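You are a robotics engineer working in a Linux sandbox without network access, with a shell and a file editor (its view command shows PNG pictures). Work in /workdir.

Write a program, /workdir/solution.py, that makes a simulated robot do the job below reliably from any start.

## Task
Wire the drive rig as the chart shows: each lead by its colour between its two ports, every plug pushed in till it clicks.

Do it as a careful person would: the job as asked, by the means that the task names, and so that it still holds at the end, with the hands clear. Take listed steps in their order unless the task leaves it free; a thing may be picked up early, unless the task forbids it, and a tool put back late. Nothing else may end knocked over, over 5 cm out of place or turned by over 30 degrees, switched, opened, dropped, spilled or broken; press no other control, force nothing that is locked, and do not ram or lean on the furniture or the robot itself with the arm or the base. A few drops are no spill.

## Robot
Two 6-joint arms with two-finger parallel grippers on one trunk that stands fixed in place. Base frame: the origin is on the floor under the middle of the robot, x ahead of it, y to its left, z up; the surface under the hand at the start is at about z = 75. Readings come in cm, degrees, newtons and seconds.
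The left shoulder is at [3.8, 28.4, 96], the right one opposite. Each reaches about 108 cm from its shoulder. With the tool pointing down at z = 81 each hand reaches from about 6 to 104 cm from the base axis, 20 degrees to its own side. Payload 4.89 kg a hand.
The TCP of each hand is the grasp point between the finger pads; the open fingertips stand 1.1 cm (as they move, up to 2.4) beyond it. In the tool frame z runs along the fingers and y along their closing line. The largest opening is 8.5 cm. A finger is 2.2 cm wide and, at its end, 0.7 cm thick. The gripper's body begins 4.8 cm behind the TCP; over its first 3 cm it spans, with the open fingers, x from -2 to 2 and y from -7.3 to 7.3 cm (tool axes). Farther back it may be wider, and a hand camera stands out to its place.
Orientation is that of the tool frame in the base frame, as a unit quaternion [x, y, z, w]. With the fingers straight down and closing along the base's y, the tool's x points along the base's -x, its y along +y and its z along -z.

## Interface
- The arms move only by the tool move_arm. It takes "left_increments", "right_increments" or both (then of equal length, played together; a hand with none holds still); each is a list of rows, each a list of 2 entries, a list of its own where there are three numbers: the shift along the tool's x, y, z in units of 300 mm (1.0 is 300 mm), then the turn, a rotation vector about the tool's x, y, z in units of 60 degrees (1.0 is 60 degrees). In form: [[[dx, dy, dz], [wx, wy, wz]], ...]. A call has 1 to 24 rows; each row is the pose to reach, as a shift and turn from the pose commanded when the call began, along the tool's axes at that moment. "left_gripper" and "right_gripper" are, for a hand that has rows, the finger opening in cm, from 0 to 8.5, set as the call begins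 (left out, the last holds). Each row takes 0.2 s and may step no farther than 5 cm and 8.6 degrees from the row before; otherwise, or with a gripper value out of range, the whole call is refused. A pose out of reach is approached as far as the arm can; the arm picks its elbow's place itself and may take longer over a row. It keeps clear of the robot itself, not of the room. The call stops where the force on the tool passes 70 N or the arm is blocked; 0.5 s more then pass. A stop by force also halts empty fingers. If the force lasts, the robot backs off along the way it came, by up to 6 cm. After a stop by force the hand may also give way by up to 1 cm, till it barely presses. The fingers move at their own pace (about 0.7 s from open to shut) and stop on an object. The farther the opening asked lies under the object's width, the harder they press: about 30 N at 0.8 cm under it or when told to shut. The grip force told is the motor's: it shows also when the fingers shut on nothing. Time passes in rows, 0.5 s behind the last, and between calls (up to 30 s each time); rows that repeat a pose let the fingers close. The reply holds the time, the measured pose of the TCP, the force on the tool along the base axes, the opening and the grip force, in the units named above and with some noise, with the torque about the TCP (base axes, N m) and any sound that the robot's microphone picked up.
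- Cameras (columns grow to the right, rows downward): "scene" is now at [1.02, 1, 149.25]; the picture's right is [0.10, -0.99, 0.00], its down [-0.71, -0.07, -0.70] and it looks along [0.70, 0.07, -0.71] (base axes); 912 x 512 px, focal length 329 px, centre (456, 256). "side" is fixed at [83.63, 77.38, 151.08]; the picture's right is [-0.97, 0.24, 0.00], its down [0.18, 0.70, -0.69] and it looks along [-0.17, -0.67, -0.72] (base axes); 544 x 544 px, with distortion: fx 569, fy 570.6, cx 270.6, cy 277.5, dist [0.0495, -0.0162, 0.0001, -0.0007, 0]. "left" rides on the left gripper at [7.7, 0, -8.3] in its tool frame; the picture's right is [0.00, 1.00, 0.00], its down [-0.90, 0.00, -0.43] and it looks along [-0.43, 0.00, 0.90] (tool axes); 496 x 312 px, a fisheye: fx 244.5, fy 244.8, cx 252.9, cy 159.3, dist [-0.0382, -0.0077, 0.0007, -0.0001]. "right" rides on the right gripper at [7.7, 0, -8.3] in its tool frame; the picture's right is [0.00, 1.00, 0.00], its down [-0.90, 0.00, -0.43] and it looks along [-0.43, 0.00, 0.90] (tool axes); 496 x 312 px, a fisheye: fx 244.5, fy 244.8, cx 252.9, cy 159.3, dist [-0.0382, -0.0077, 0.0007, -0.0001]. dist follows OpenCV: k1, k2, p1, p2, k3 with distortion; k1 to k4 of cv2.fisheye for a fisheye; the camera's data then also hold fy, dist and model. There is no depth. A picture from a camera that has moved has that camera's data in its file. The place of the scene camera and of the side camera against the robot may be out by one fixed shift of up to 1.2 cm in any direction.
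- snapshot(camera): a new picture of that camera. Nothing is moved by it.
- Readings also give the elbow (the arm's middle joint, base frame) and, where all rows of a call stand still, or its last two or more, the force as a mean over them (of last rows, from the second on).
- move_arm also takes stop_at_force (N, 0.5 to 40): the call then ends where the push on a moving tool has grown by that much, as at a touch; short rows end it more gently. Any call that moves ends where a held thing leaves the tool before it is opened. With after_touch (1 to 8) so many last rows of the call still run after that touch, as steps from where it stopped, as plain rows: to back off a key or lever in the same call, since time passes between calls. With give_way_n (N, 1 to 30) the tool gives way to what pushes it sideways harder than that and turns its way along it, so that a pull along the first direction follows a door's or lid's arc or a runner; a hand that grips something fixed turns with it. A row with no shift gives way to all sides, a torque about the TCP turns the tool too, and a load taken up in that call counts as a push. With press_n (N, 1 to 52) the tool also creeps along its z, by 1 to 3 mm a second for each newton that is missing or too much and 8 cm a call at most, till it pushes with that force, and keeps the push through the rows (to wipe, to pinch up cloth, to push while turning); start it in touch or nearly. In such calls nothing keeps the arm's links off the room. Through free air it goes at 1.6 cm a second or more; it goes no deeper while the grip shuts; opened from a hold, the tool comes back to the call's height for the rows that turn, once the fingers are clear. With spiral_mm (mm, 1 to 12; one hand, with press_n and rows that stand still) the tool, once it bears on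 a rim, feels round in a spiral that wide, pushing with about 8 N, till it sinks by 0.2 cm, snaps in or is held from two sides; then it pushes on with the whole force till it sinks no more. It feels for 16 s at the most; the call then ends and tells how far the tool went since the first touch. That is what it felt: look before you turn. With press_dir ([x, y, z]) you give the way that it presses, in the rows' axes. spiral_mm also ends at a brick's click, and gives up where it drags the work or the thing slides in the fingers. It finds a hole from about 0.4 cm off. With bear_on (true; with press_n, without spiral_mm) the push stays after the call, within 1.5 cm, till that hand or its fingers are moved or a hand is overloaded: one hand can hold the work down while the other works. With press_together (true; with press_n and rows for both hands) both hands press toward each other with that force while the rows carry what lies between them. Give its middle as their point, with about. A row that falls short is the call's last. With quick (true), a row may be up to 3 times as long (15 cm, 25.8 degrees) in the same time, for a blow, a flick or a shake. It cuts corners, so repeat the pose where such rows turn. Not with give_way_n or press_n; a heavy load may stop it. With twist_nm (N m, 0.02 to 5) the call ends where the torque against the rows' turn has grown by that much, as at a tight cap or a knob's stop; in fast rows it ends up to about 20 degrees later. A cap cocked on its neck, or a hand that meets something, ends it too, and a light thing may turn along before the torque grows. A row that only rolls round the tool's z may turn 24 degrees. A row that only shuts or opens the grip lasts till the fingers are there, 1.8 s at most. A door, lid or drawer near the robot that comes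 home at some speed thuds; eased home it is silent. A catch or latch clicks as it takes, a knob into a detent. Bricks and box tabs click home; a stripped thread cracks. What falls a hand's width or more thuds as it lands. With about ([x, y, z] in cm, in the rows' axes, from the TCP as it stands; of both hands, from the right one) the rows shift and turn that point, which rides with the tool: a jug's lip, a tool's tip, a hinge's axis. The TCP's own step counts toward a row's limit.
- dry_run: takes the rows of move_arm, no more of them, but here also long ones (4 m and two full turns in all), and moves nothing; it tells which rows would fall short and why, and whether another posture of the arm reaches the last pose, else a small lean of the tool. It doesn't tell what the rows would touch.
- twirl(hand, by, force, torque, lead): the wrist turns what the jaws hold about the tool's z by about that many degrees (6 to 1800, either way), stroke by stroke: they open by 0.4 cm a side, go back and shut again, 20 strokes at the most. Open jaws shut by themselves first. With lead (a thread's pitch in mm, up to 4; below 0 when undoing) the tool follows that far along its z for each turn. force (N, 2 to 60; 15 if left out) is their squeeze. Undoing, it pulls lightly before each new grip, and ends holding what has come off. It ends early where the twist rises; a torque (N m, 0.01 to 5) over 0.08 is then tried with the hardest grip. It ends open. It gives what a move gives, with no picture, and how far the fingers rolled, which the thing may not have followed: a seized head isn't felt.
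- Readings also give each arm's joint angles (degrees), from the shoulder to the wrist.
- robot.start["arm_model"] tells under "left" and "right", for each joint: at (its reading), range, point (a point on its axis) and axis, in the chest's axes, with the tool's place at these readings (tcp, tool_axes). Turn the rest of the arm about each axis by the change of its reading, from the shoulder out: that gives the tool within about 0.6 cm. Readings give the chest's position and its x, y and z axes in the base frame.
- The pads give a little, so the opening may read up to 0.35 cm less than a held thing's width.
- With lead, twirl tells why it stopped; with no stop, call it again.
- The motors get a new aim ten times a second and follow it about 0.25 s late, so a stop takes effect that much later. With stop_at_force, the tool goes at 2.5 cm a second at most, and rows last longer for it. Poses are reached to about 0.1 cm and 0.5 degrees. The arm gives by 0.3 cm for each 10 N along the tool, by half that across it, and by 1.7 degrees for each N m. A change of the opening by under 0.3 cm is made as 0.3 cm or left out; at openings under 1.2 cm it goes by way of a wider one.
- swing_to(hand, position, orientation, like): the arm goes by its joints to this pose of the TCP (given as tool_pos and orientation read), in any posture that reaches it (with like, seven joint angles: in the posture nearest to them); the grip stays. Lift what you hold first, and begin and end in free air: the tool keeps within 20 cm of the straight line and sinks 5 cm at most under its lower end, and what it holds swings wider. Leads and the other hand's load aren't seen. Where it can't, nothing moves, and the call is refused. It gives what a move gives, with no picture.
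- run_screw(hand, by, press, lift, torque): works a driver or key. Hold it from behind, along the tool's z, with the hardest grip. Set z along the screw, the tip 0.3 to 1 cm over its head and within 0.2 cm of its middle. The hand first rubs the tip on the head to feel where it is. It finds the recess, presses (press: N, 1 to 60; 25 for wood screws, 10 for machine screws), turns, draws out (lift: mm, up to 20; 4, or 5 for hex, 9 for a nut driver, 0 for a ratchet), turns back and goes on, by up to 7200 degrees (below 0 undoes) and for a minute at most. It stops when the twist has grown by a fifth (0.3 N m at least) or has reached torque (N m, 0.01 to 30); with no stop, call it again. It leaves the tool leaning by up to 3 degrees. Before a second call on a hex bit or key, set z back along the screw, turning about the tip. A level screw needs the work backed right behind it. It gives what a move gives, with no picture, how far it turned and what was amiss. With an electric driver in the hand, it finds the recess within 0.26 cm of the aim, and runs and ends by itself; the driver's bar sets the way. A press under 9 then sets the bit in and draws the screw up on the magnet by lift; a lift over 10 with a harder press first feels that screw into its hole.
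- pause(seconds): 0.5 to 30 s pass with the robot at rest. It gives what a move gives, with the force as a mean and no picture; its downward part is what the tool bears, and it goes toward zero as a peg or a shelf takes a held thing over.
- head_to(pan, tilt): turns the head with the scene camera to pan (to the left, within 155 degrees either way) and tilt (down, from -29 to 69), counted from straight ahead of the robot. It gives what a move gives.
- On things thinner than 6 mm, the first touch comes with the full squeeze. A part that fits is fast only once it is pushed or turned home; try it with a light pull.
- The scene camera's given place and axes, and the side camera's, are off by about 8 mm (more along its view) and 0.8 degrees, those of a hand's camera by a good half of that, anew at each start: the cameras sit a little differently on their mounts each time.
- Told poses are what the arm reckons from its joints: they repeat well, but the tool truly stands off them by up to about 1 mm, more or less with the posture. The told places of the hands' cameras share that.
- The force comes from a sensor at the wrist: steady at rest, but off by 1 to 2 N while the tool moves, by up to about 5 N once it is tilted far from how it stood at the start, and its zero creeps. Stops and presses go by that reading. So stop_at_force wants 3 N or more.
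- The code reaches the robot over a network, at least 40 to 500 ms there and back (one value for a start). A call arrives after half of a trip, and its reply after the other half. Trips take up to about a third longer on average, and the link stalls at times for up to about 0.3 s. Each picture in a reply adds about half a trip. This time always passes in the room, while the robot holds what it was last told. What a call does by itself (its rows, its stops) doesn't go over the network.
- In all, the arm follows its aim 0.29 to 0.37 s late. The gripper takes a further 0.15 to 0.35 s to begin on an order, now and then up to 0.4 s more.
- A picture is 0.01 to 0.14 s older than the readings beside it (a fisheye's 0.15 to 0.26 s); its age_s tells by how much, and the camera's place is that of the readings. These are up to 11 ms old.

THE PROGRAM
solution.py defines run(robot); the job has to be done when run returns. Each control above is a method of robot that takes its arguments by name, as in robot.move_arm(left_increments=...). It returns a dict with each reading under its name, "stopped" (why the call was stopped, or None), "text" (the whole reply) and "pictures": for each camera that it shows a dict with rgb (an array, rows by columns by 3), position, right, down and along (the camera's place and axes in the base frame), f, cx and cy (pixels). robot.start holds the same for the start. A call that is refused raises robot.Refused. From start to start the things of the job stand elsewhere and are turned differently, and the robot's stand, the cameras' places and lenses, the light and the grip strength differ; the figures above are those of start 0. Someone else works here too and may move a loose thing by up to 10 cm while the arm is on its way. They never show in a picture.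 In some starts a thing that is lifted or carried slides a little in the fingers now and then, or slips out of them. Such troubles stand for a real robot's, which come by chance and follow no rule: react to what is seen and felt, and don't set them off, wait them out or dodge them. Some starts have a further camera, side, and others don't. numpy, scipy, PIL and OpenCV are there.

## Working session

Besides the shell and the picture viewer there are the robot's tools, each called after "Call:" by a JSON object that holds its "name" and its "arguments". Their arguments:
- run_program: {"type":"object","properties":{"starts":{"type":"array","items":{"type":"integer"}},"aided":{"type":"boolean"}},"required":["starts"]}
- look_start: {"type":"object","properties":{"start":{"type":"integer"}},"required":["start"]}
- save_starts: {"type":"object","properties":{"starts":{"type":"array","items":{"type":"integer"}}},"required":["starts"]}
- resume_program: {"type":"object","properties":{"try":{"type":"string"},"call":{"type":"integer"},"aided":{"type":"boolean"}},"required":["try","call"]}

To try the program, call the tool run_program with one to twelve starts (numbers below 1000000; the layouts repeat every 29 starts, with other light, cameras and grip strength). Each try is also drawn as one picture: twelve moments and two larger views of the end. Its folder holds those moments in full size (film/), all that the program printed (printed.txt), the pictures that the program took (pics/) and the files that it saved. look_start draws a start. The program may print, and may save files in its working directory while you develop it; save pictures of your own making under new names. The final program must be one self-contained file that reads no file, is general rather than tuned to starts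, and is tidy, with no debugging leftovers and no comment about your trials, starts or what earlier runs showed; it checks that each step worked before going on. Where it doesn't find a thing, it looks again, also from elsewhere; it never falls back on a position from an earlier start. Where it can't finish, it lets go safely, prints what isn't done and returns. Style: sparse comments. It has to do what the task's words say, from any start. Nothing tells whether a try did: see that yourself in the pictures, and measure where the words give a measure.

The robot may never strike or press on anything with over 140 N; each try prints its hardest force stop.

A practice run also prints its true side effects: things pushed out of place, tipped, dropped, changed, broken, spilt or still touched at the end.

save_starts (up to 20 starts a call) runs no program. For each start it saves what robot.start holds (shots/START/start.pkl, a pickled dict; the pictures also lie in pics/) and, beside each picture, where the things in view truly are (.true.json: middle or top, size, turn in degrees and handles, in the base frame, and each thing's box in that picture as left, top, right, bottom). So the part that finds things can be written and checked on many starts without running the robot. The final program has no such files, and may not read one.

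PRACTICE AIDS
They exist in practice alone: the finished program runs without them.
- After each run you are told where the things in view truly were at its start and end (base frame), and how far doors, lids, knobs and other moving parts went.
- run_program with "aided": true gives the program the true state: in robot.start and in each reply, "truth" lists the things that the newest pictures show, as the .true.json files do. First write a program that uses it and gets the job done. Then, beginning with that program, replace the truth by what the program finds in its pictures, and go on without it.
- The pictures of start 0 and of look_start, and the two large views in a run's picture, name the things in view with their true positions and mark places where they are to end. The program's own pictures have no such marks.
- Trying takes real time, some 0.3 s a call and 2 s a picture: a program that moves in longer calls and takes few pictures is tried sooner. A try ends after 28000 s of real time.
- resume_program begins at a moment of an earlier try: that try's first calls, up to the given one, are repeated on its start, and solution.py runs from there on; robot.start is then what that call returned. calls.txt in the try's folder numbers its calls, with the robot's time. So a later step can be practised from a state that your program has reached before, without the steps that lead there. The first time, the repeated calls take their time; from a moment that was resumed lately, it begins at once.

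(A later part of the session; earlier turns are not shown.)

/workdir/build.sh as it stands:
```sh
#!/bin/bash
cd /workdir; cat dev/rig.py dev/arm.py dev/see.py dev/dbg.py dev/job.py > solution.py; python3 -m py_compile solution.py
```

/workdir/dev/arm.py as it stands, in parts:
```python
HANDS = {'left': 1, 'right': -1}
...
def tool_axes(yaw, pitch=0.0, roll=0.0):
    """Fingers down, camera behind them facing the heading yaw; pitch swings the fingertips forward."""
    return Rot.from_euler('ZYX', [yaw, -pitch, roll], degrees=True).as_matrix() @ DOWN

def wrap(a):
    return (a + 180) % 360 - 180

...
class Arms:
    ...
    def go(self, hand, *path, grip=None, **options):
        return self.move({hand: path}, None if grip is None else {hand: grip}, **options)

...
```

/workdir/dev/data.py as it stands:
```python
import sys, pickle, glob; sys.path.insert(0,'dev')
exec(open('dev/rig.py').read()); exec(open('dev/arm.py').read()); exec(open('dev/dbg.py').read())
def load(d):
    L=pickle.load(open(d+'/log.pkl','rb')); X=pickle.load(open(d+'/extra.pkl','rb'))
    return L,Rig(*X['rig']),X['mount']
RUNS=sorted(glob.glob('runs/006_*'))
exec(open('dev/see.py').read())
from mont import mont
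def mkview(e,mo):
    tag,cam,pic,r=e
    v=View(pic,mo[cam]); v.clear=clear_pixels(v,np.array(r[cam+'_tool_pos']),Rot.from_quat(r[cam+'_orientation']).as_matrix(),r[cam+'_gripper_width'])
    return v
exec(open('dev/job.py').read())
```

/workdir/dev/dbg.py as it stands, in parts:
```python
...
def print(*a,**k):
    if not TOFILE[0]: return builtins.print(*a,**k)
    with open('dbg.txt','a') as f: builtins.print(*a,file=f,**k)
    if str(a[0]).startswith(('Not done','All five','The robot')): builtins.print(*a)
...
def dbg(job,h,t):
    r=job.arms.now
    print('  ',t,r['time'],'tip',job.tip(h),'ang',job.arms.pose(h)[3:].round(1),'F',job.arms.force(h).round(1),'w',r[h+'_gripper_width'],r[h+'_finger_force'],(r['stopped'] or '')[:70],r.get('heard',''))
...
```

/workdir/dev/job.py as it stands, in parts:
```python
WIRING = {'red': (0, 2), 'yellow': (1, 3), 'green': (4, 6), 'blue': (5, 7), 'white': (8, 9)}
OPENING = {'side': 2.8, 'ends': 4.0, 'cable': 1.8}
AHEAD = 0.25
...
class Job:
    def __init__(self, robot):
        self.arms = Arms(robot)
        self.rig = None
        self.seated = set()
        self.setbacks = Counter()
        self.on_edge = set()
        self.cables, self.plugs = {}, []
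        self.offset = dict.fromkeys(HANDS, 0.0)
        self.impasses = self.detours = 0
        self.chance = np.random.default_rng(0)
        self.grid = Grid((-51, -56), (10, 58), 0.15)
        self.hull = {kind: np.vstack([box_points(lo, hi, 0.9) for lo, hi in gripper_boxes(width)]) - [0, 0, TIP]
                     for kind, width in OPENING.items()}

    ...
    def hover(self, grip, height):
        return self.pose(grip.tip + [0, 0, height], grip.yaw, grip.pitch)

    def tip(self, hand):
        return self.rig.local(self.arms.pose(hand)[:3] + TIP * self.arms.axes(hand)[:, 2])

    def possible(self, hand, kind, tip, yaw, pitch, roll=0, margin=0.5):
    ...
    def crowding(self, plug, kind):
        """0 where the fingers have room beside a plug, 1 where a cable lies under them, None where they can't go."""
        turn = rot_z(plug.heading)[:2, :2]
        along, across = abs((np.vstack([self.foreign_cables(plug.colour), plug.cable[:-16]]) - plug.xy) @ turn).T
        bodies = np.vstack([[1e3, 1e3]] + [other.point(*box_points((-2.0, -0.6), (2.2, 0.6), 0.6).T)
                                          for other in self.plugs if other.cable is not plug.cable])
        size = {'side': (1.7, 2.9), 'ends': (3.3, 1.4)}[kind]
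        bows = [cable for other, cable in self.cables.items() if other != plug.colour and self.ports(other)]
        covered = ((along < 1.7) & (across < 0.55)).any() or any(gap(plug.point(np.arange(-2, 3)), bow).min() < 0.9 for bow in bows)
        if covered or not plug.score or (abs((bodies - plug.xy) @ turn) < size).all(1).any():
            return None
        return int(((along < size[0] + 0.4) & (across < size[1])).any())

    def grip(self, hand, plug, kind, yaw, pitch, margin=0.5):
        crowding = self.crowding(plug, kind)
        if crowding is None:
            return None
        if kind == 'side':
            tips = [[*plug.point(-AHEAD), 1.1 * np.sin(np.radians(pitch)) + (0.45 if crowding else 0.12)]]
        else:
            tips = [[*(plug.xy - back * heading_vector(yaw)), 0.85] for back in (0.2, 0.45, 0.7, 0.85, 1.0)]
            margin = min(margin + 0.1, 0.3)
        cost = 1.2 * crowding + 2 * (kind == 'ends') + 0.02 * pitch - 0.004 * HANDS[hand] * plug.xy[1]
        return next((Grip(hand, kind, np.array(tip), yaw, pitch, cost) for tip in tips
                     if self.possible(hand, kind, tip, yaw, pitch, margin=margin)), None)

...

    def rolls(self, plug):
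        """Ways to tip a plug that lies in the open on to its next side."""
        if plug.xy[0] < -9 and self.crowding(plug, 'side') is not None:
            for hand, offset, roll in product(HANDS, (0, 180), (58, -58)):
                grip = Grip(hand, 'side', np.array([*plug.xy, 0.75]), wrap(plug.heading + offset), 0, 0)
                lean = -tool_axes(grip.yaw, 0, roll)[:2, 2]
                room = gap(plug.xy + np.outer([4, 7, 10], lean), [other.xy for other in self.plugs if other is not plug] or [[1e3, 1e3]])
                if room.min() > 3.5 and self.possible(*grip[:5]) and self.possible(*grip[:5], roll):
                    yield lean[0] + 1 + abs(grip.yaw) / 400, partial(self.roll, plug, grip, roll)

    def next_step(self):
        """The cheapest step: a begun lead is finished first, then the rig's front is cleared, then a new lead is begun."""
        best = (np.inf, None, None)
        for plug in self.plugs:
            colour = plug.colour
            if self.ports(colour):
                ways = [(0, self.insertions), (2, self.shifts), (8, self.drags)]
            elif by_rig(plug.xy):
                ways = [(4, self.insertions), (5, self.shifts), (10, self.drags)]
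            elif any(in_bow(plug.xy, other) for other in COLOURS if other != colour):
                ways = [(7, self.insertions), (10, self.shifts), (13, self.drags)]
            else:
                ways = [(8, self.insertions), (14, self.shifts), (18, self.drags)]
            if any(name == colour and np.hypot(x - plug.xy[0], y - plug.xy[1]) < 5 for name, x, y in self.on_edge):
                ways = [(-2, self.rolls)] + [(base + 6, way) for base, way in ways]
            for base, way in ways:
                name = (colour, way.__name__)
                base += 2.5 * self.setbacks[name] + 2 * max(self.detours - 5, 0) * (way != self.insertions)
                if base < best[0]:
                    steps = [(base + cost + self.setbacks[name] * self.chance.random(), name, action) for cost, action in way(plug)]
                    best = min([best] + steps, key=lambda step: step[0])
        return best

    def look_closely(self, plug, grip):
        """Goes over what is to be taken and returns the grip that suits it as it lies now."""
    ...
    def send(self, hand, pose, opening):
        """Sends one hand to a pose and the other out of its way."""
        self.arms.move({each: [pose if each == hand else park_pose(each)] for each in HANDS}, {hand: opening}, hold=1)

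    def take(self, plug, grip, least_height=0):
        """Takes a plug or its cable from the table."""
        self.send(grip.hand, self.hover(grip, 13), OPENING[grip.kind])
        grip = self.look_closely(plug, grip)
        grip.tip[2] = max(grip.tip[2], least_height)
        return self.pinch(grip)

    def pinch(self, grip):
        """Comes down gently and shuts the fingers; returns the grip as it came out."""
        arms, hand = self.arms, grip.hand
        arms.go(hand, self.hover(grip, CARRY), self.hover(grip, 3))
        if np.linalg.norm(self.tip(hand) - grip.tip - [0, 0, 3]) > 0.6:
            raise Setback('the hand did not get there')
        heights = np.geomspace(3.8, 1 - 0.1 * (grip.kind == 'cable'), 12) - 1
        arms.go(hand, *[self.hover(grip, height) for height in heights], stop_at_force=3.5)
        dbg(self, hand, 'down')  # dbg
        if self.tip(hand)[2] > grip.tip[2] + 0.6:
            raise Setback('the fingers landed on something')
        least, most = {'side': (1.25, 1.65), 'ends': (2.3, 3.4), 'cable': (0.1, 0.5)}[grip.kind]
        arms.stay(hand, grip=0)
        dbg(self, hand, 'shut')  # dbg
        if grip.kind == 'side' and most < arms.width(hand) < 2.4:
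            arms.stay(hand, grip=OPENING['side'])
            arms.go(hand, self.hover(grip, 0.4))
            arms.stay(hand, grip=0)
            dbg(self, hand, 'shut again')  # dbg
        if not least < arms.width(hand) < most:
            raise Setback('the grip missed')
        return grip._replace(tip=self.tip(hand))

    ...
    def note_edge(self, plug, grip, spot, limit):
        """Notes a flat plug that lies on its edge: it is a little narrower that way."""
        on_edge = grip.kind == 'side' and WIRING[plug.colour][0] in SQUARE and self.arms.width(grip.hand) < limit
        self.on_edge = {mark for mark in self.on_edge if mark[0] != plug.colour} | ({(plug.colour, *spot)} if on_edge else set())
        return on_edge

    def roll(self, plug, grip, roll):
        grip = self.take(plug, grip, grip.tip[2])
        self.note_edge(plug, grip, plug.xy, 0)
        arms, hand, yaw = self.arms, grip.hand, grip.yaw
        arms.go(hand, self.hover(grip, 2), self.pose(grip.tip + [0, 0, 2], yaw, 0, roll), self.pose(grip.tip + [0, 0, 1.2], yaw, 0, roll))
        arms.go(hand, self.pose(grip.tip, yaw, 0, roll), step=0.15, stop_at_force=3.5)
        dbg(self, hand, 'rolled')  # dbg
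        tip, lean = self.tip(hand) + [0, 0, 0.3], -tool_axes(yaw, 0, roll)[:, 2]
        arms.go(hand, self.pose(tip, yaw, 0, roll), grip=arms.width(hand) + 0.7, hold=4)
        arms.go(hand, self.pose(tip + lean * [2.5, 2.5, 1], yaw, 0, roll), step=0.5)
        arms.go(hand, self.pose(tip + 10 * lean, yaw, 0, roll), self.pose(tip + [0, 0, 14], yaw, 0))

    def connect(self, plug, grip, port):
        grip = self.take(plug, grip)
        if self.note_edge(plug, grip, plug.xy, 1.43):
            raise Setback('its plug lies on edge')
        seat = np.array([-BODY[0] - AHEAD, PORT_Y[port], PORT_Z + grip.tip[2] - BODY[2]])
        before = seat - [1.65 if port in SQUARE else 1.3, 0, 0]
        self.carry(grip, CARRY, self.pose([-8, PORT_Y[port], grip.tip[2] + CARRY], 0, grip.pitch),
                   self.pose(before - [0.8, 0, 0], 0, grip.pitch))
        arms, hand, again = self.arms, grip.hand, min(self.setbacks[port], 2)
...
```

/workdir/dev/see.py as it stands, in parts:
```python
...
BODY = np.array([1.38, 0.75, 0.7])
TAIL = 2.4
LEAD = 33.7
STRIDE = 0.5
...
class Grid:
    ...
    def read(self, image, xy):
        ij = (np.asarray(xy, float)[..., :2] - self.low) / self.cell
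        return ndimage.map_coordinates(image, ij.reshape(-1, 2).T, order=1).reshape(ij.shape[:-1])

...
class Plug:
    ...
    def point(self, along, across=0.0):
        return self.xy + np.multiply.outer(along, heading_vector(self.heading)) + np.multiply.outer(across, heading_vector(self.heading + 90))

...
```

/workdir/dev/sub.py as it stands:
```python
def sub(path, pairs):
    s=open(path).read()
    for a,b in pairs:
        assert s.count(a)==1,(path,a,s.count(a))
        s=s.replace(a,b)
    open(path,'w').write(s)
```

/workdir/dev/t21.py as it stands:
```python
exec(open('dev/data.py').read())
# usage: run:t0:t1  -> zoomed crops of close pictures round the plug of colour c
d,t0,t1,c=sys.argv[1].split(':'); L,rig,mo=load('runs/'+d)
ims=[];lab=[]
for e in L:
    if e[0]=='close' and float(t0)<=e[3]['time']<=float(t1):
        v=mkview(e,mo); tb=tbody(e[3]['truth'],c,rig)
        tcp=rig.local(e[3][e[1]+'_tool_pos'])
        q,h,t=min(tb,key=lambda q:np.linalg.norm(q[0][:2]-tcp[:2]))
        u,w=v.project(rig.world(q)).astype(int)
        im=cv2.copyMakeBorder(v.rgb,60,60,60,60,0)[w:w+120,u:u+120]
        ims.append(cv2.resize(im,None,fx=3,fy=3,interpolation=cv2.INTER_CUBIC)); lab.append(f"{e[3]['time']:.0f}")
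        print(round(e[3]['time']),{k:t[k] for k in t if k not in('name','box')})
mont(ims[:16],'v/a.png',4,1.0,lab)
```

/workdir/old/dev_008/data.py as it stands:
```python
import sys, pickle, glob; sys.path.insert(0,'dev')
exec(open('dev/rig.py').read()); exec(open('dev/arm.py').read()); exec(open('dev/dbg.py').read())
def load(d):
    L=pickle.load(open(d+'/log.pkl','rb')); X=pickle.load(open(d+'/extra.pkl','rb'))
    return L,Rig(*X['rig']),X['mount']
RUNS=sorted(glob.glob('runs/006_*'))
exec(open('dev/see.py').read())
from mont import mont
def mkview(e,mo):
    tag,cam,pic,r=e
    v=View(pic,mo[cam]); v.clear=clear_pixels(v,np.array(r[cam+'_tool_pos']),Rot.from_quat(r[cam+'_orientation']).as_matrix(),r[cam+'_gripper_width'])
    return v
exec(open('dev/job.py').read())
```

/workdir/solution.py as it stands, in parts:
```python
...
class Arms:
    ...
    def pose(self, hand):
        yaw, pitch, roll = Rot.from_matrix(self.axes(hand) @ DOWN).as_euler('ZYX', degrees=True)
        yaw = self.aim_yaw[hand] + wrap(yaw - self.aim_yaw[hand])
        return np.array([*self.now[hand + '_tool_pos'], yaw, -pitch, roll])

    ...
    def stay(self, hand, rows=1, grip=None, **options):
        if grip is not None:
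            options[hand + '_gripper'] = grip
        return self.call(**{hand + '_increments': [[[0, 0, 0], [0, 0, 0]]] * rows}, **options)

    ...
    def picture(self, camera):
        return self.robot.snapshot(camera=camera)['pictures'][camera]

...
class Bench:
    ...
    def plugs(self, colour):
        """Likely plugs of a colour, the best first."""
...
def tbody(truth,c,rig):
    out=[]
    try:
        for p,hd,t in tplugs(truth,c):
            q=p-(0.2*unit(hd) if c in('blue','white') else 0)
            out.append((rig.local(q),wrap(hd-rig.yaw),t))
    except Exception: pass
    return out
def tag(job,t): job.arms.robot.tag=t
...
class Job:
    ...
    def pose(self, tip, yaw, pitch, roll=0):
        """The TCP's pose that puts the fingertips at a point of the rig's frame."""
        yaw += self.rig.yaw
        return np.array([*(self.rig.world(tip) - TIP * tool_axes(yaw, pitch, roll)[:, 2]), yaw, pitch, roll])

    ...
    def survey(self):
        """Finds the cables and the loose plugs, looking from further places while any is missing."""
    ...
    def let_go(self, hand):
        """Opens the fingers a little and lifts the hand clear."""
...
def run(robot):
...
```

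View /workdir/v/a.png

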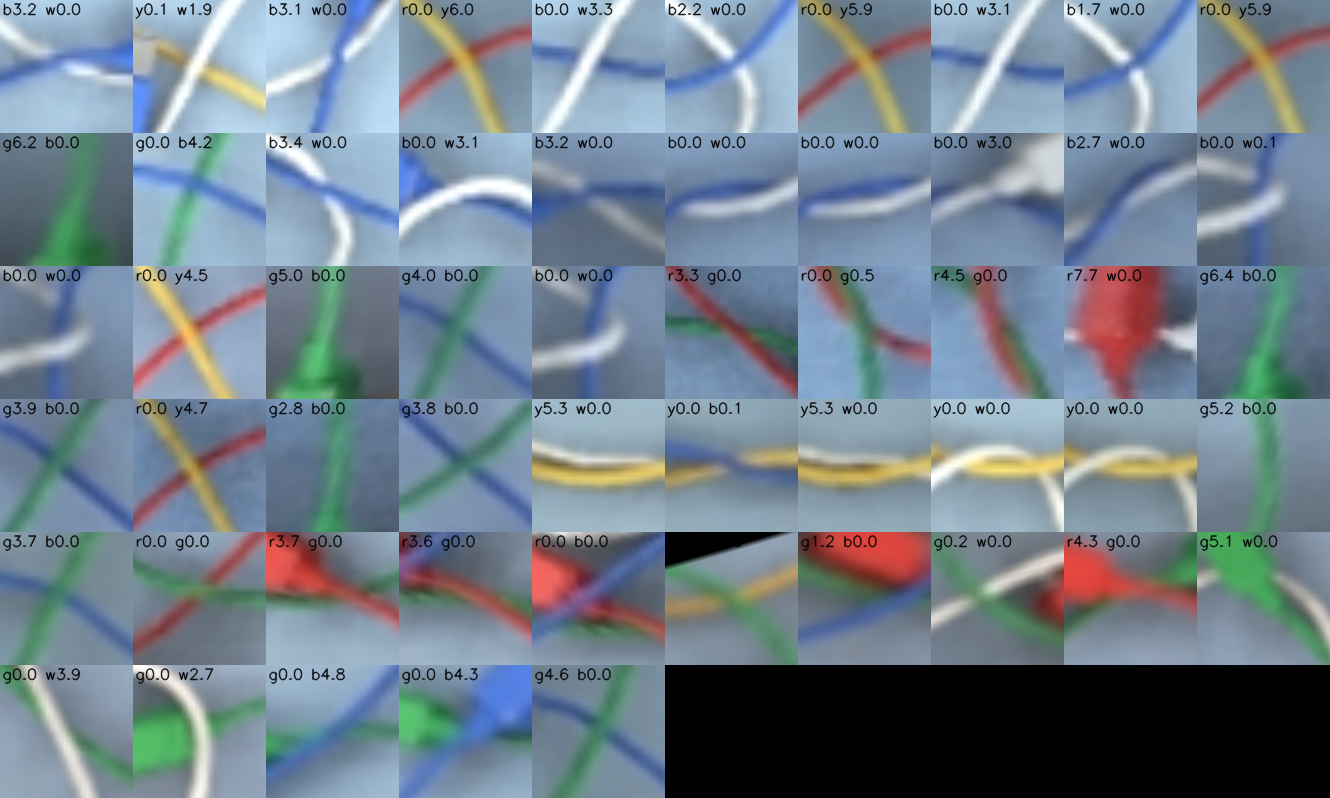

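```bash
cd /workdir && sed -i "s/        u,w=v.project/        if np.linalg.norm(q[:2]-tcp[:2])>3: continue\n        u,w=v.project/" dev/t21.py && python3 dev/t21.py 010_start39:270:1130:blue | cut -c1-260
```

```text
282 {'centre': [70.8, 6.5, 75.7], 'size': [1.5, 1.4, 5.0], 'yaw': 5.0, 'tilt': 90, 'foot_top_z': [75.0, 76.4]}
626 {'centre': [74.9, 2.3, 75.7], 'size': [1.5, 1.4, 5.0], 'yaw': -21.0, 'tilt': 90, 'foot_top_z': [75.0, 76.5]}
645 {'centre': [75.0, 2.3, 75.7], 'size': [1.5, 1.4, 5.0], 'yaw': -17.0, 'tilt': 90, 'foot_top_z': [75.0, 76.5]}
673 {'centre': [75.7, 1.6, 75.7], 'size': [1.5, 1.4, 5.0], 'yaw': -30.0, 'tilt': 90, 'foot_top_z': [75.0, 76.5]}
693 {'centre': [75.7, 1.6, 75.7], 'size': [1.5, 1.4, 5.0], 'yaw': -30.0, 'tilt': 90, 'foot_top_z': [75.0, 76.5]}
721 {'centre': [76.3, 0.9, 75.7], 'size': [1.5, 1.4, 5.0], 'yaw': -37.0, 'tilt': 90, 'foot_top_z': [75.0, 76.5]}
739 {'centre': [59.3, 13.5, 75.7], 'size': [1.5, 1.4, 5.0], 'yaw': 81.0, 'tilt': 90, 'foot_top_z': [75.0, 76.4]}
767 {'centre': [76.4, 0.7, 75.7], 'size': [1.5, 1.4, 5.0], 'yaw': -8.0, 'tilt': 90, 'foot_top_z': [75.0, 76.5]}
786 {'centre': [56.7, 3.7, 75.7], 'size': [1.5, 1.4, 5.0], 'yaw': 111.0, 'tilt': 90, 'foot_top_z': [75.0, 76.4]}
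815 {'centre': [76.6, 0.6, 75.7], 'size': [1.5, 1.4, 5.0], 'yaw': 30.0, 'tilt': 90, 'foot_top_z': [75.0, 76.5]}
838 {'centre': [58.8, -4.6, 75.7], 'size': [1.5, 1.4, 5.0], 'yaw': 131.0, 'tilt': 90, 'foot_top_z': [75.0, 76.4]}
883 {'centre': [77.3, 1.5, 75.7], 'size': [1.5, 1.4, 5.0], 'yaw': -155.0, 'tilt': 90, 'foot_top_z': [75.0, 76.5]}
913 {'centre': [65.4, 5.5, 75.9], 'size': [1.5, 1.4, 5.0], 'yaw': -53.0, 'tilt': 85, 'foot_top_z': [74.9, 76.8]}
940 {'centre': [65.8, 5.8, 75.8], 'size': [1.5, 1.4, 5.0], 'yaw': -34.0, 'tilt': 86, 'foot_top_z': [74.9, 76.8]}
966 {'centre': [65.3, 5.3, 75.9], 'size': [1.5, 1.4, 5.0], 'yaw': -55.0, 'tilt': 84, 'foot_top_z': [74.9, 76.9]}
996 {'centre': [65.9, 6.0, 75.9], 'size': [1.5, 1.4, 5.0], 'yaw': -58.0, 'tilt': 84, 'foot_top_z': [74.9, 76.8]}
1022 {'centre': [65.3, 5.2, 75.9], 'size': [1.5, 1.4, 5.0], 'yaw': -57.0, 'tilt': 83, 'foot_top_z': [74.8, 76.9]}
1051 {'centre': [65.8, 5.8, 75.9], 'size': [1.5, 1.4, 5.0], 'yaw': -59.0, 'tilt': 84, 'foot_top_z': [74.9, 76.9]}
1074 {'centre': [65.9, 5.8, 75.9], 'size': [1.5, 1.4, 5.0], 'yaw': -60.0, 'tilt': 84, 'foot_top_z': [74.9, 76.9]}
1105 {'centre': [66.4, 6.2, 75.9], 'size': [1.5, 1.4, 5.0], 'yaw': -31.0, 'tilt': 86, 'foot_top_z': [74.9, 76.8]}
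1125 {'centre': [66.5, 6.2, 75.8], 'size': [1.5, 1.4, 5.0], 'yaw': -52.0, 'tilt': 86, 'foot_top_z': [74.9, 76.8]}
```

View /workdir/v/a.png

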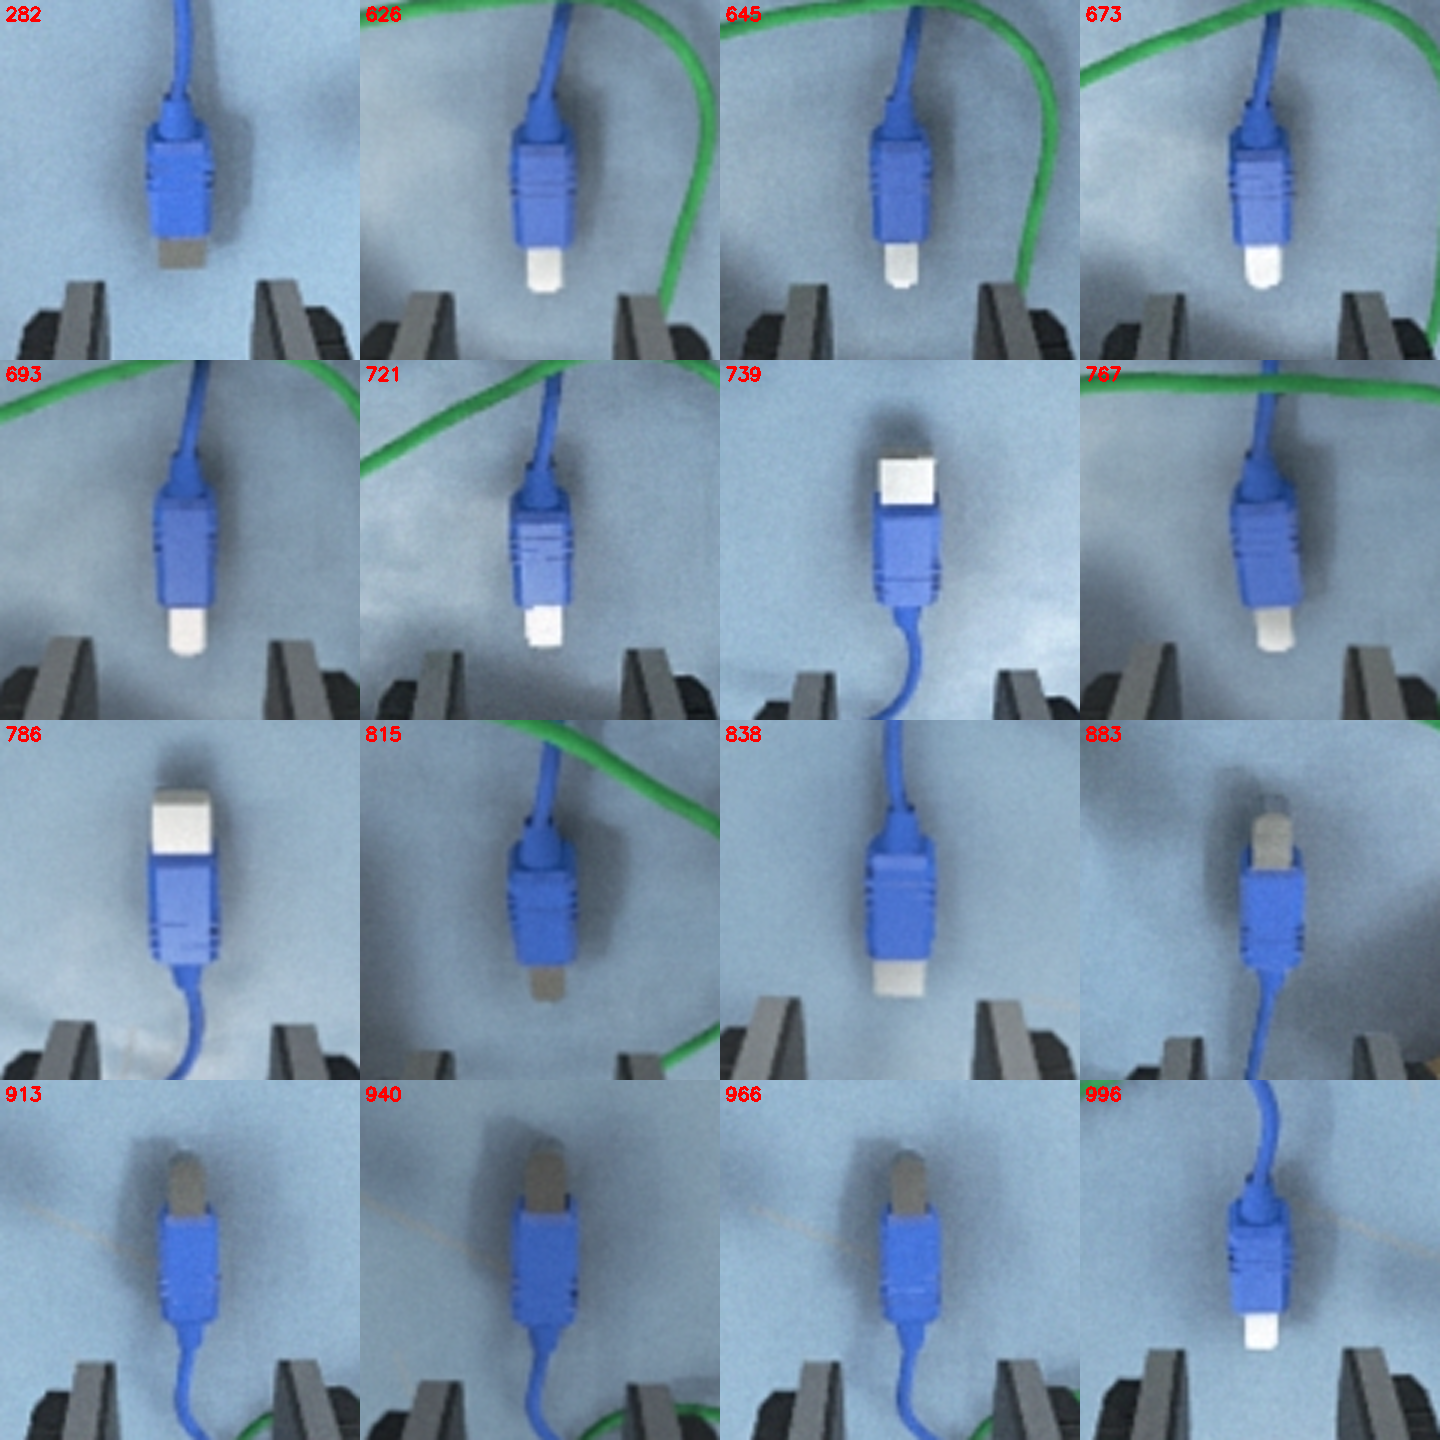

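```bash
cd /workdir && cp dev/job.py old/job_010.py && cat dev/sub.py && cat build.sh && cat > /tmp/e1.py <<'EOF'
exec(open('dev/sub.py').read())
s=open('dev/job.py').read()
a=s.index("    def rolls(self, plug):"); b=s.index("    def next_step(self):")
s=s[:a]+'''    def rolls(self, plug):
        """Ways to take a plug by its ends and roll it on to its next side, the other way round than last time."""
        for hand, side in product(HANDS, (1, -1)):
            grip = self.grip(hand, plug, 'length', wrap(plug.heading + 90 * side), 0)
            pitches = ROLL[::side * (-1) ** self.rolled[plug.colour]]
            if grip and all(self.possible(*grip[:4], pitch) for pitch in pitches):
                yield grip.cost + abs(grip.yaw) / 90, partial(self.roll, plug, grip, pitches)

'''+s[b:]
a=s.index("    def roll(self, plug, grip, roll):"); b=s.index("    def connect(self")
s=s[:a]+'''    def roll(self, plug, grip, pitches):
        arms, hand = self.arms, grip.hand
        self.send(hand, self.hover(grip, 13), OPENING[grip.kind])
        grip = self.look_closely(plug, grip)
        first, last = (grip._replace(tip=grip.tip - 0.3 * tool_axes(grip.yaw, pitch)[:, 2], pitch=pitch) for pitch in pitches)
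        self.pinch(first)
        self.note_edge(plug, grip, plug.xy, 0)
        self.rolled[plug.colour] += 1
        arms.go(hand, self.hover(first, 1.2), self.hover(last, 1.2))
        arms.go(hand, self.hover(last, 0), step=0.2, stop_at_force=3.5)
        dbg(self, hand, 'rolled')  # dbg

'''+s[b:]
open('dev/job.py','w').write(s)
sub('dev/job.py',[
("OPENING = {'side': 2.8, 'ends': 4.0, 'cable': 1.8}","OPENING = {'side': 2.8, 'ends': 4.0, 'length': 5.4, 'cable': 1.8}\nROLL = (-30, 45)"),
("        self.setbacks = Counter()\n","        self.setbacks, self.rolled = Counter(), Counter()\n"),
("size = {'side': (1.7, 2.9), 'ends': (3.3, 1.4)}[kind]","size = {'side': (1.7, 2.9), 'ends': (3.3, 1.4), 'length': (4.2, 1.6)}[kind]"),
("""(0.45 if crowding else 0.12)]]
""","""(0.45 if crowding else 0.12)]]
        elif kind == 'length':
            tips = [[*plug.point(NOSE / 2), BODY[1]]]
"""),
("least, most = {'side': (1.25, 1.65), 'ends': (2.3, 3.4), 'cable': (0.1, 0.5)}[grip.kind]","least, most = {'side': (1.25, 1.65), 'ends': (2.3, 3.4), 'length': (2.3, 4.3), 'cable': (0.1, 0.5)}[grip.kind]"),
("""    def take(self, plug, grip, least_height=0):""","""    def take(self, plug, grip):"""),
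("""        grip = self.look_closely(plug, grip)
        grip.tip[2] = max(grip.tip[2], least_height)
        return self.pinch(grip)
""","""        return self.pinch(self.look_closely(plug, grip))
"""),
("ways = [(-2, self.rolls)] + [(base + 6, way) for base, way in ways]","ways = [(-2, self.rolls)] + [(base + 6, way) for base, way in ways[not self.impasses:]]"),
])
sub('dev/see.py',[("TAIL = 2.4\n","NOSE = 1.2\nTAIL = 2.4\n")])
EOF
python3 /tmp/e1.py && python3 - <<'EOF'
import pickle
print(pickle.load(open('/workdir/runs/010_start39/extra.pkl','rb')))
EOF
sed -n 550,558p runs/010_start39/calls.txt | cut -c1-200; head -3 runs/010_start39/calls.txt | cut -c1-200
```

```text
def sub(path, pairs):
    s=open(path).read()
    for a,b in pairs:
        assert s.count(a)==1,(path,a,s.count(a))
        s=s.replace(a,b)
    open(path,'w').write(s)
#!/bin/bash
cd /workdir; cat dev/rig.py dev/arm.py dev/see.py dev/dbg.py dev/job.py > solution.py; python3 -m py_compile solution.py
{'rig': (np.float64(85.01454287707833), np.float64(3.7559283079224755), np.float64(74.94946251826677), np.float64(-0.25403422917168283)), 'mount': {'left': array([-0.30295957, -0.49754241, -0.37992022, -0.30517104,  0.01713471,
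        0.70526311]), 'right': array([ 0.31699025,  0.21520424,  0.52553397,  0.20302612, -0.25928241,
       -0.43694438])}}
550 932.6 s move_arm
551 932.7 s snapshot
552 932.8 s snapshot
553 935.1 s move_arm
554 935.1 s snapshot
555 935.3 s snapshot
556 938.6 s move_arm
557 940.1 s move_arm
558 940.1 s snapshot
1 2.1 s move_arm
2 2.2 s snapshot
3 5.2 s move_arm
```

```bash
cd /workdir && cat > dev/mkresume.py <<'EOF'
# usage: mkresume.py run:map [extra code run on the job]
import sys,re,pickle,subprocess,numpy as np
d,n=sys.argv[1].split(':'); ex=pickle.load(open(f'runs/{d}/extra.pkl','rb'))
line=[l for l in open(f'runs/{d}/dbg.txt') if l.startswith(f'MAP {n} ')][0]
subprocess.run('./build.sh')
code=f'''
_init=Job.__init__
def _i(job,robot):
    _init(job,robot); job.seated=set({re.search(r'seated (.*?]) ',line)[1]}); job.arms.mount={{k:np.array(v) for k,v in { {k:v.tolist() for k,v in ex['mount'].items()} }.items()}}
    {sys.argv[2] if len(sys.argv)>2 else 'pass'}
Job.__init__=_i
locate_rig=lambda arms: Rig{tuple(map(float,ex['rig']))}
'''
open('solution.py','a').write(code); print('call',line.split()[3])
EOF
python3 dev/mkresume.py 010_start39:17; tail -8 solution.py; grep "MAP 17" runs/010_start39/dbg.txt
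```

```text
call 370
    print(f'Not done: the {", ".join(undone)} lead.' if undone else 'All five leads are plugged in.')

_init=Job.__init__
def _i(job,robot):
    _init(job,robot); job.seated=set([0, 1, 2, 3, 4, 6, 8, 9]); job.arms.mount={k:np.array(v) for k,v in {'left': [-0.30295956745308134, -0.49754240672999955, -0.37992022341890086, -0.3051710351961762, 0.01713471100640389, 0.705263106669875], 'right': [0.31699025449531304, 0.2152042380899756, 0.5255339687553502, 0.203026123777671, -0.25928240760775595, -0.43694437545855785]}.items()}
    pass
Job.__init__=_i
locate_rig=lambda arms: Rig(85.01454287707833, 3.7559283079224755, 74.94946251826677, -0.25403422917168283)
MAP 17 call 370 seated [0, 1, 2, 3, 4, 6, 8, 9] missing [] b(-10,-2,48)u b(-24,9,166)u 
```

Call:
{"name": "resume_program", "arguments": {"try": "010_start39", "call": 370, "aided": true}}

```text
start 39: the program ran to its end; ended at 1797 s after 736 calls; force stops 0; side effects: none; picture: runs/011_start39/film.png
truly, at the start (base frame, cm): red lead middle [83.6, 26.8, 75.3]; red plug middle [83.5, 43.2, 75.7], turned 0.0 degrees; red plug middle [83.7, 10.4, 75.7], turned -180.0 degrees; yellow lead middle [67.6, -24.4, 75.3]; yellow plug middle [72.2, -8.6, 75.7], turned -16.0 degrees; yellow plug middle [63.0, -40.1, 75.7], turned 164.0 degrees; green lead middle [73.9, 31.6, 75.3]; green plug middle [69.2, 47.3, 75.7], turned 17.0 degrees; green plug middle [78.6, 15.8, 75.7], turned -163.0 degrees; blue lead middle [77.8, -6.5, 75.3]; blue plug middle [73.6, 9.6, 75.7], turned 15.0 degrees; blue plug middle [81.9, -22.5, 75.7], turned -165.0 degrees; white lead middle [66.5, -15.5, 75.3]; white plug middle [68.6, 1.0, 75.7], turned -7.0 degrees; white plug middle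 [64.2, -31.9, 75.7], turned 171.0 degrees
truly, at the end (base frame, cm): red lead middle [76.2, 27.9, 76.8]; red plug middle [83.6, 37.5, 78.6], turned -90.0 degrees; red plug middle [83.6, 18.5, 78.6], turned -90.0 degrees; yellow lead middle [75.5, 20.8, 76.7]; yellow plug middle [83.6, 28.0, 78.6], turned -90.0 degrees; yellow plug middle [83.6, 13.5, 78.6], turned -90.0 degrees; green lead middle [75.2, 0.7, 77.7]; green plug middle [83.6, 8.5, 78.6], turned -90.0 degrees; green plug middle [83.6, -6.0, 78.6], turned -90.0 degrees; blue lead middle [77.1, -6.5, 78.0]; blue plug middle [83.8, 3.5, 78.6], turned -90.0 degrees; blue plug middle [83.8, -15.5, 78.6], turned -90.0 degrees; white lead middle [74.9, -25.6, 76.8]; white plug middle [83.8, -20.5, 78.6], turned -90.0 degrees; white plug middle [83.8, -30.0, 78.6], turned -90.0 degrees
All five leads are plugged in.
```

```bash
cd /workdir && ls runs | tail -3 && python3 dev/sum.py '011_*' | cut -c1-3000; grep -A8 "STEP ('blue', 'rolls')" runs/011_start39/dbg.txt | cut -c1-220 | head -60
```

```text
010_start58
010_start67
011_start39
== runs/011_start39
; 645 b ins r side -10 -2 >5 w1.41
blue lead: its plug lies on edge; 664 b shi l side -24 9 >[-25 2 ] -1 0; 691 b ins r side -10 -2 >5 w1.41
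blue lead: its plug lies on edge; 710 b shi l side -26 2 >[-23 -6 ] 9 0; 738 b ins l side -9 -3 >5 w1.41
blue lead: its plug lies on edge; 762 b ins l side -24 -6 >7 |F17; 808 b dra l cable -5 -5 >[-21 -6 ] 4 0 w0.19
blue lead: it caught on the way; 836 b shi r side -17 -4 >[-19 0 ] -56 0 w1.41; 862 b rol l length -20 2 >[ 45 -30] w4.13; 888 b shi l side -20 0 >[-19 -2 ] -31 0 w1.41; 917 b rol l length -20 0 >[-30 45] w2.85; 941 b shi r side -19 0 >[-19 0 ] -22 0 w1.41; 969 b rol r length -19 1 >[ 45 -30] w2.8; 994 b ins l side -19 0 >5 w1.41
blue lead: its plug lies on edge; 1017 b rol r length -20 0 >[-30 45] w2.8; 1042 b ins r side -19 1 >5 w1.41
blue lead: its plug lies on edge; 1064 b rol l length -19 2 >[ 45 -30] w2.8; 1088 b ins l side -19 0 >5 w1.41
blue lead: its plug lies on edge; 1111 b rol l length -20 1 >[-30 45] w2.85; 1136 b ins l side -19 1 >5 w1.41
blue lead: its plug lies on edge; 1158 b rol l length -20 2 >[ 45 -30] w2.8; 1183 b ins l side -20 1 >5 w1.41
blue lead: its plug lies on edge; 1206 b rol l length -20 1 >[-30 45] w2.85; 1231 b ins r side -19 2 >5 w1.41
blue lead: its plug lies on edge; 1253 b rol l length -20 2 >[ 45 -30] w2.8; 1278 b ins l side -20 1 >5 w1.41
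blue lead: its plug lies on edge; 1300 b rol l length -20 2 >[-30 45] w2.8; 1326 b ins l side -19 2 >5 w1.41
blue lead: its plug lies on edge; 1348 b rol l length -19 2 >[ 45 -30] w2.8; 1374 b ins r side -19 1 >5 w1.41
blue lead: its plug lies on edge; 1396 b rol l length -20 2 >[-30 45] w2.85; 1420 b ins l side -19 2 >5 w1.41
blue lead: its plug lies on edge; 1443 b rol l length -19 3 >[ 45 -30] w2.8; 1468 b ins r side -19 1 >5 w1.41
blue lead: its plug lies on edge; 1491 b rol l length -20 2 >[-30 45] w2.8; 1516 b ins r side -18 2 >5 w1.41
blue lead: its plug lies on edge; 1539 b rol l length -19 3 >[ 45 -30] w2.8; 1563 b ins r side -19 2 >5 w1.41
blue lead: its plug lies on edge; 1586 b rol l length -19 2 >[ 45 -30] w2.8; 1617 b ins l side -19 2 >5 |F10
C0 C1 C2 C3 C4 C5 C6 C7 C8 C9
END seated [0, 1, 2, 3, 4, 5, 6, 7, 8, 9] t 1796.5  r2:-1.48 r0:-1.56 y3:-1.46 y1:-1.52 g6:-1.37 g4:-1.44 b7:-1.33 b5:-1.41 w9:-1.26 w8:-1.31
All five leads are plugged in.
STEP ('blue', 'rolls') cost -1.7 t 862 left length tip [-19.65   1.52   0.75] yaw 30 pitch 0 -> [ 45 -30]
   close blue [-19.27   1.16] 120 sc 0.88 err [-0.06 -0.25] -0 z [74.9, 76.7]
   down 873.3 tip [-19.69   1.63   0.94] ang [29.4 45.   0.1] F [-0.6  0.7 -0.7] w 5.41 0.0  
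   shut 875.2 tip [-19.69   1.62   0.95] ang [29.4 45.   0.1] F [-0.8  0.6 -0.7] w 4.13 26.3  
   rolled 880.6 tip [-19.41   1.78   1.27] ang [ 29.5 -29.8   0.1] F [0.8 0.2 1.2] w 4.13 26.6 stopped in row 7 (left hand): the force on the tool changed by as much 
MAP 10 call 161 seated [0, 1, 2, 3, 4, 6, 7, 8, 9] missing [] b(-20,0,131)u 
STEP ('blue', 'shifts') cost 9.0 t 888 left side tip [-19.64  -0.09   0.27] yaw 131 pitch 8 -> [-19.  -2.] -31.0
   close blue [-19.96   0.18] 131 sc 0.86 err [-0.03 -0.01] 1 z [74.9, 76.7]
   down 899.7 tip [-19.84  -0.     0.23] ang [131.2   8.4  -0.2] F [ 0.  -0.1  0.4] w 2.75 0.0  
--
STEP ('blue', 'rolls') cost -0.8 t 917 left length tip [-19.89  -0.13   0.75] yaw 32 pitch 0 -> [-30  45]
   close blue [-19.58  -0.4 ] 124 sc 0.88 err [-0.03 -0.25] 0 z [74.9, 76.9]
   down 927.2 tip [-19.8    0.18   0.92] ang [ 33.4 -30.   -0.3] F [1.1 0.1 0.8] w 5.41 0.1  
   shut 928.7 tip [-19.74   0.2    1.06] ang [ 33.5 -30.3   0. ] F [0.8 0.3 4. ] w 2.85 26.7  
   rolled 933.0 tip [-20.18  -0.06   1.89] ang [33.1 45.1 -0.1] F [-0.3  0.8 -1.3] w 2.85 27.0 stopped in row 3 (left hand): the force on the tool changed by as much 
MAP 12 call 194 seated [0, 1, 2, 3, 4, 6, 7, 8, 9] missing [] b(-20,0,122)u 
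STEP ('blue', 'shifts') cost 9.8 t 941 right side tip [-19.45   0.12   0.27] yaw 122 pitch 8 -> [-19.   0.] -22.0
   close blue [-19.82   0.57] 122 sc 0.86 err [ 0.21 -0.01] -1 z [74.9, 76.9]
   down 952.4 tip [-19.7    0.29   0.2 ] ang [121.8   8.    0.1] F [-0.3  0.6  0.2] w 2.88 0.0  
--
STEP ('blue', 'rolls') cost -0.1 t 969 right length tip [-19.23   0.82   0.75] yaw 18 pitch 0 -> [ 45 -30]
   close blue [-19.13   0.49] 112 sc 0.87 err [ 0.07 -0.15] 1 z [74.8, 77.0]
   down 979.2 tip [-19.46   0.92   0.97] ang [21.3 45.4  0.2] F [-3.4  0.7 -0.1] w 5.41 0.1  
   shut 981.3 tip [-19.48   0.9    0.87] ang [21.3 45.4  0.2] F [-3.4  0.4 -0.2] w 2.8 26.7  
   rolled 986.0 tip [-19.21   1.15   1.81] ang [ 21.1 -30.    0.1] F [1.3 0.1 0.3] w 2.8 26.9 stopped in row 5 (right hand): the force on the tool changed by as muc 
MAP 14 call 227 seated [0, 1, 2, 3, 4, 6, 7, 8, 9] missing [] b(-20,-0,120)u 
STEP ('blue', 'insertions') cost 12.2 t 994 left side tip [-19.37  -0.27   0.27] yaw 120 pitch 8 -> 5
   close blue [-19.66   0.19] 120 sc 0.87 err [-0.02 -0.05] 0 z [74.9, 76.8]
   down 1005.6 tip [-19.57  -0.02   0.24] ang [119.9   8.3   0.1] F [-0.4  0.   0.2] w 2.8 0.1  
--
STEP ('blue', 'rolls') cost 2.9 t 1017 right length tip [-19.8    0.47   0.75] yaw 30 pitch 0 -> [-30  45]
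   close blue [-19.58   0.27] 120 sc 0.89 err [ 0.01 -0.16] 0 z [74.9, 76.8]
   down 1027.0 tip [-19.73   0.85   1.02] ang [ 29.6 -29.9  -0.4] F [ 1.2 -0.2  0.3] w 5.41 0.0  
   shut 1029.1 tip [-19.68   0.84   1.22] ang [ 29.7 -29.8  -0.3] F [1.9 0.4 4.1] w 2.8 26.8  
   rolled 1033.7 tip [-20.12   0.71   1.63] ang [29.4 45.   0.3] F [-2.4  0.4 -0.2] w 2.8 26.0 stopped in row 5 (right hand): the force on the tool changed by as muc 
MAP 16 call 257 seated [0, 1, 2, 3, 4, 6, 7, 8, 9] missing [] b(-19,1,117)u 
STEP ('blue', 'insertions') cost 13.3 t 1042 right side tip [-19.16   0.86   0.27] yaw 117 pitch 8 -> 5
   close blue [-19.52   1.4 ] 117 sc 0.87 err [ 0.24 -0.02] -0 z [74.9, 76.8]
   down 1052.9 tip [-19.35   1.19   0.25] ang [117.3   7.9  -0. ] F [-0.2  0.3  0.2] w 2.8 0.0  
--
STEP ('blue', 'rolls') cost 5.8 t 1064 left length tip [-19.46   1.69   0.75] yaw 25 pitch 0 -> [ 45 -30]
   close blue [-19.2    1.31] 119 sc 0.87 err [ 0.05 -0.17] 1 z [74.9, 76.8]
   down 1074.6 tip [-19.69   1.72   0.94] ang [28.9 45.2  0.3] F [-0.5  1.2 -0.2] w 5.41 0.1  
   shut 1076.5 tip [-19.69   1.72   0.95] ang [28.9 45.2  0.3] F [-0.9  1.  -0.1] w 2.8 27.2  
   rolled 1081.3 tip [-19.29   1.92   1.7 ] ang [ 28.8 -30.1   0.1] F [0.8 0.4 1.5] w 2.8 26.9 stopped in row 6 (left hand): the force on the tool changed by as much 
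MAP 18 call 287 seated [0, 1, 2, 3, 4, 6, 7, 8, 9] missing [] b(-20,1,119)u 
STEP ('blue', 'insertions') cost 13.7 t 1088 left side tip [-19.46   0.41   0.4 ] yaw 119 pitch 15 -> 5
   close blue [-19.74   0.87] 119 sc 0.86 err [ 0.09 -0.03] -1 z [74.9, 76.8]
   down 1099.9 tip [-19.58   0.63   0.42] ang [119.3  14.9   0.2] F [-0.2  0.   0.2] w 2.8 0.0  
--
STEP ('blue', 'rolls') cost 9.1 t 1111 left length tip [-19.8    1.15   0.75] yaw 29 pitch 0 -> [-30  45]
   close blue [-19.5    0.87] 121 sc 0.88 err [-0.03 -0.23] 1 z [74.9, 76.8]
   down 1122.1 tip [-19.66   1.45   1.  ] ang [ 31.3 -30.1   0.1] F [1.  0.3 1. ] w 5.41 0.0  
   shut 1123.6 tip [-19.68   1.48   1.08] ang [ 31.3 -30.1   0.1] F [2.2 0.2 3.6] w 2.85 26.7  
   rolled 1128.1 tip [-19.99   1.22   1.8 ] ang [31.2 45.  -0.1] F [-0.5  0.5 -0.9] w 2.85 26.4 stopped in row 4 (left hand): the force on the tool changed by as much 
MAP 20 call 317 seated [0, 1, 2, 3, 4, 6, 7, 8, 9] missing [] b(-19,1,116)u 
STEP ('blue', 'insertions') cost 13.8 t 1136 left side tip [-19.09   1.23   0.27] yaw 116 pitch 8 -> 5
   close blue [-19.44   1.69] 120 sc 0.82 err [ 0.1  -0.04] 2 z [75.0, 76.8]
   down 1147.0 tip [-19.3    1.43   0.28] ang [120.1   7.8  -0.3] F [0.3 0.4 0.2] w 2.8 0.1  
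--
```

```bash
cd /workdir && grep -n "^MAP \(8\|9\|10\) " runs/011_start39/dbg.txt; head -2 runs/011_start39/calls.txt; grep -n " 86[0-3]\.[0-9] s" runs/011_start39/calls.txt; tail -1 runs/011_start39/calls.txt; cat dev/data.py; sed -n 1,40p runs/011_start39/dbg.txt | grep -v "^   " | cut -c1-200
```

```text
54:MAP 8 call 128 seated [0, 1, 2, 3, 4, 6, 7, 8, 9] missing [] b(-17,-3,156)u 
60:MAP 9 call 145 seated [0, 1, 2, 3, 4, 6, 7, 8, 9] missing [] b(-19,1,120)u 
66:MAP 10 call 161 seated [0, 1, 2, 3, 4, 6, 7, 8, 9] missing [] b(-20,0,131)u 
1 2.1 s move_arm
2 2.2 s snapshot
510:510 860.0 s move_arm
511:511 860.1 s snapshot
512:512 860.2 s snapshot
513:513 862.5 s move_arm
514:514 862.6 s snapshot
515:515 862.7 s snapshot
1106 1796.6 s snapshot
import sys, pickle, glob; sys.path.insert(0,'dev')
exec(open('dev/rig.py').read()); exec(open('dev/arm.py').read()); exec(open('dev/dbg.py').read())
def load(d):
    L=pickle.load(open(d+'/log.pkl','rb')); X=pickle.load(open(d+'/extra.pkl','rb'))
    return L,Rig(*X['rig']),X['mount']
RUNS=sorted(glob.glob('runs/006_*'))
exec(open('dev/see.py').read())
from mont import mont
def mkview(e,mo):
    tag,cam,pic,r=e
    v=View(pic,mo[cam]); v.clear=clear_pixels(v,np.array(r[cam+'_tool_pos']),Rot.from_quat(r[cam+'_orientation']).as_matrix(),r[cam+'_gripper_width'])
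    return v
exec(open('dev/job.py').read())
MAP 1 call 6 seated [0, 1, 2, 3, 4, 6, 8, 9] missing [] b(-10,-2,49)u b(-24,9,166)u 
STEP ('blue', 'insertions') cost 9.8 t 645 right side tip [-10.21  -1.96   0.27] yaw 49 pitch 8 -> 5
blue lead: its plug lies on edge
MAP 2 call 20 seated [0, 1, 2, 3, 4, 6, 8, 9] missing [] b(-10,-2,46)u b(-24,9,166)u 
STEP ('blue', 'shifts') cost 14.5 t 664 left side tip [-24.21   9.19   0.27] yaw -14 pitch 8 -> [-25.   2.] -1.0
MAP 3 call 37 seated [0, 1, 2, 3, 4, 6, 8, 9] missing [] b(-10,-2,73)u b(-26,2,-175)u 
STEP ('blue', 'insertions') cost 10.1 t 691 right side tip [-10.12  -2.38   0.27] yaw 73 pitch 8 -> 5
blue lead: its plug lies on edge
MAP 4 call 51 seated [0, 1, 2, 3, 4, 6, 8, 9] missing [] b(-10,-2,68)u b(-26,2,-173)u 
STEP ('blue', 'shifts') cost 15.3 t 710 left side tip [-25.79   2.3    0.27] yaw 7 pitch 8 -> [-23.  -6.] 9.0
MAP 5 call 68 seated [0, 1, 2, 3, 4, 6, 8, 9] missing [] b(-9,-3,108)u b(-24,-6,-147)u 
STEP ('blue', 'insertions') cost 10.0 t 738 left side tip [-9.22 -3.07  0.27] yaw 108 pitch 8 -> 5
blue lead: its plug lies on edge
MAP 6 call 82 seated [0, 1, 2, 3, 4, 6, 8, 9] missing [] b(-9,-3,110)u b(-24,-6,-150)u 
STEP ('blue', 'insertions') cost 15.7 t 762 left side tip [-23.63  -5.92   0.53] yaw -150 pitch 22 -> 7
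```

```bash
cd /workdir && cp runs/010_start39/extra.pkl /tmp/ex39.pkl && python3 dev/mkresume.py 011_start39:9 && cat >> solution.py <<'EOF'

def work(job):
    job.rig=locate_rig(job.arms); arms=job.arms; hand='right'
    for n,pitches in enumerate(((40,-35),(-35,40))):
        job.survey(); plug=job.plugs[0]
        def eye(t):
            tag(job,f'x{n} {t}'); arms.picture('left'); arms.picture('right'); dbg(job,hand,t)
            print('      ',[(q.round(2),round(h),t['tilt'],t['yaw'],t['foot_top_z']) for q,h,t in tbody(arms.robot.truth,'blue',job.rig)][-1:])
        grip=job.grip(hand,plug,'length',wrap(plug.heading-90),0)
        job.send(hand,job.hover(grip,13),5.4)
        grip=job.look_closely(plug,grip)
        watch=job.pose([*plug.point(10),2.0],wrap(plug.heading+180),22)
        arms.go('left',watch+[0,0,15,0,0,0],watch,grip=8.5)
        eye('before')
        first, last = (grip._replace(tip=grip.tip - 0.3 * tool_axes(grip.yaw, pitch)[:, 2], pitch=pitch) for pitch in pitches)
        job.pinch(first); arms.stay(hand,3); eye('shut')
        arms.go(hand, job.hover(first, 1.2),hold=2); eye('lifted')
        arms.go(hand, job.hover(last, 1.2),hold=2); eye('turned')
        arms.go(hand, job.hover(last, 0.1), step=0.2,hold=2); eye('lowered')
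        arms.stay(hand,grip=5.4); arms.stay(hand,3); eye('opened')
        job.let_go(hand); eye('clear')
        job.let_go('left')
Job.work=work
EOF
```

```text
call 145
```

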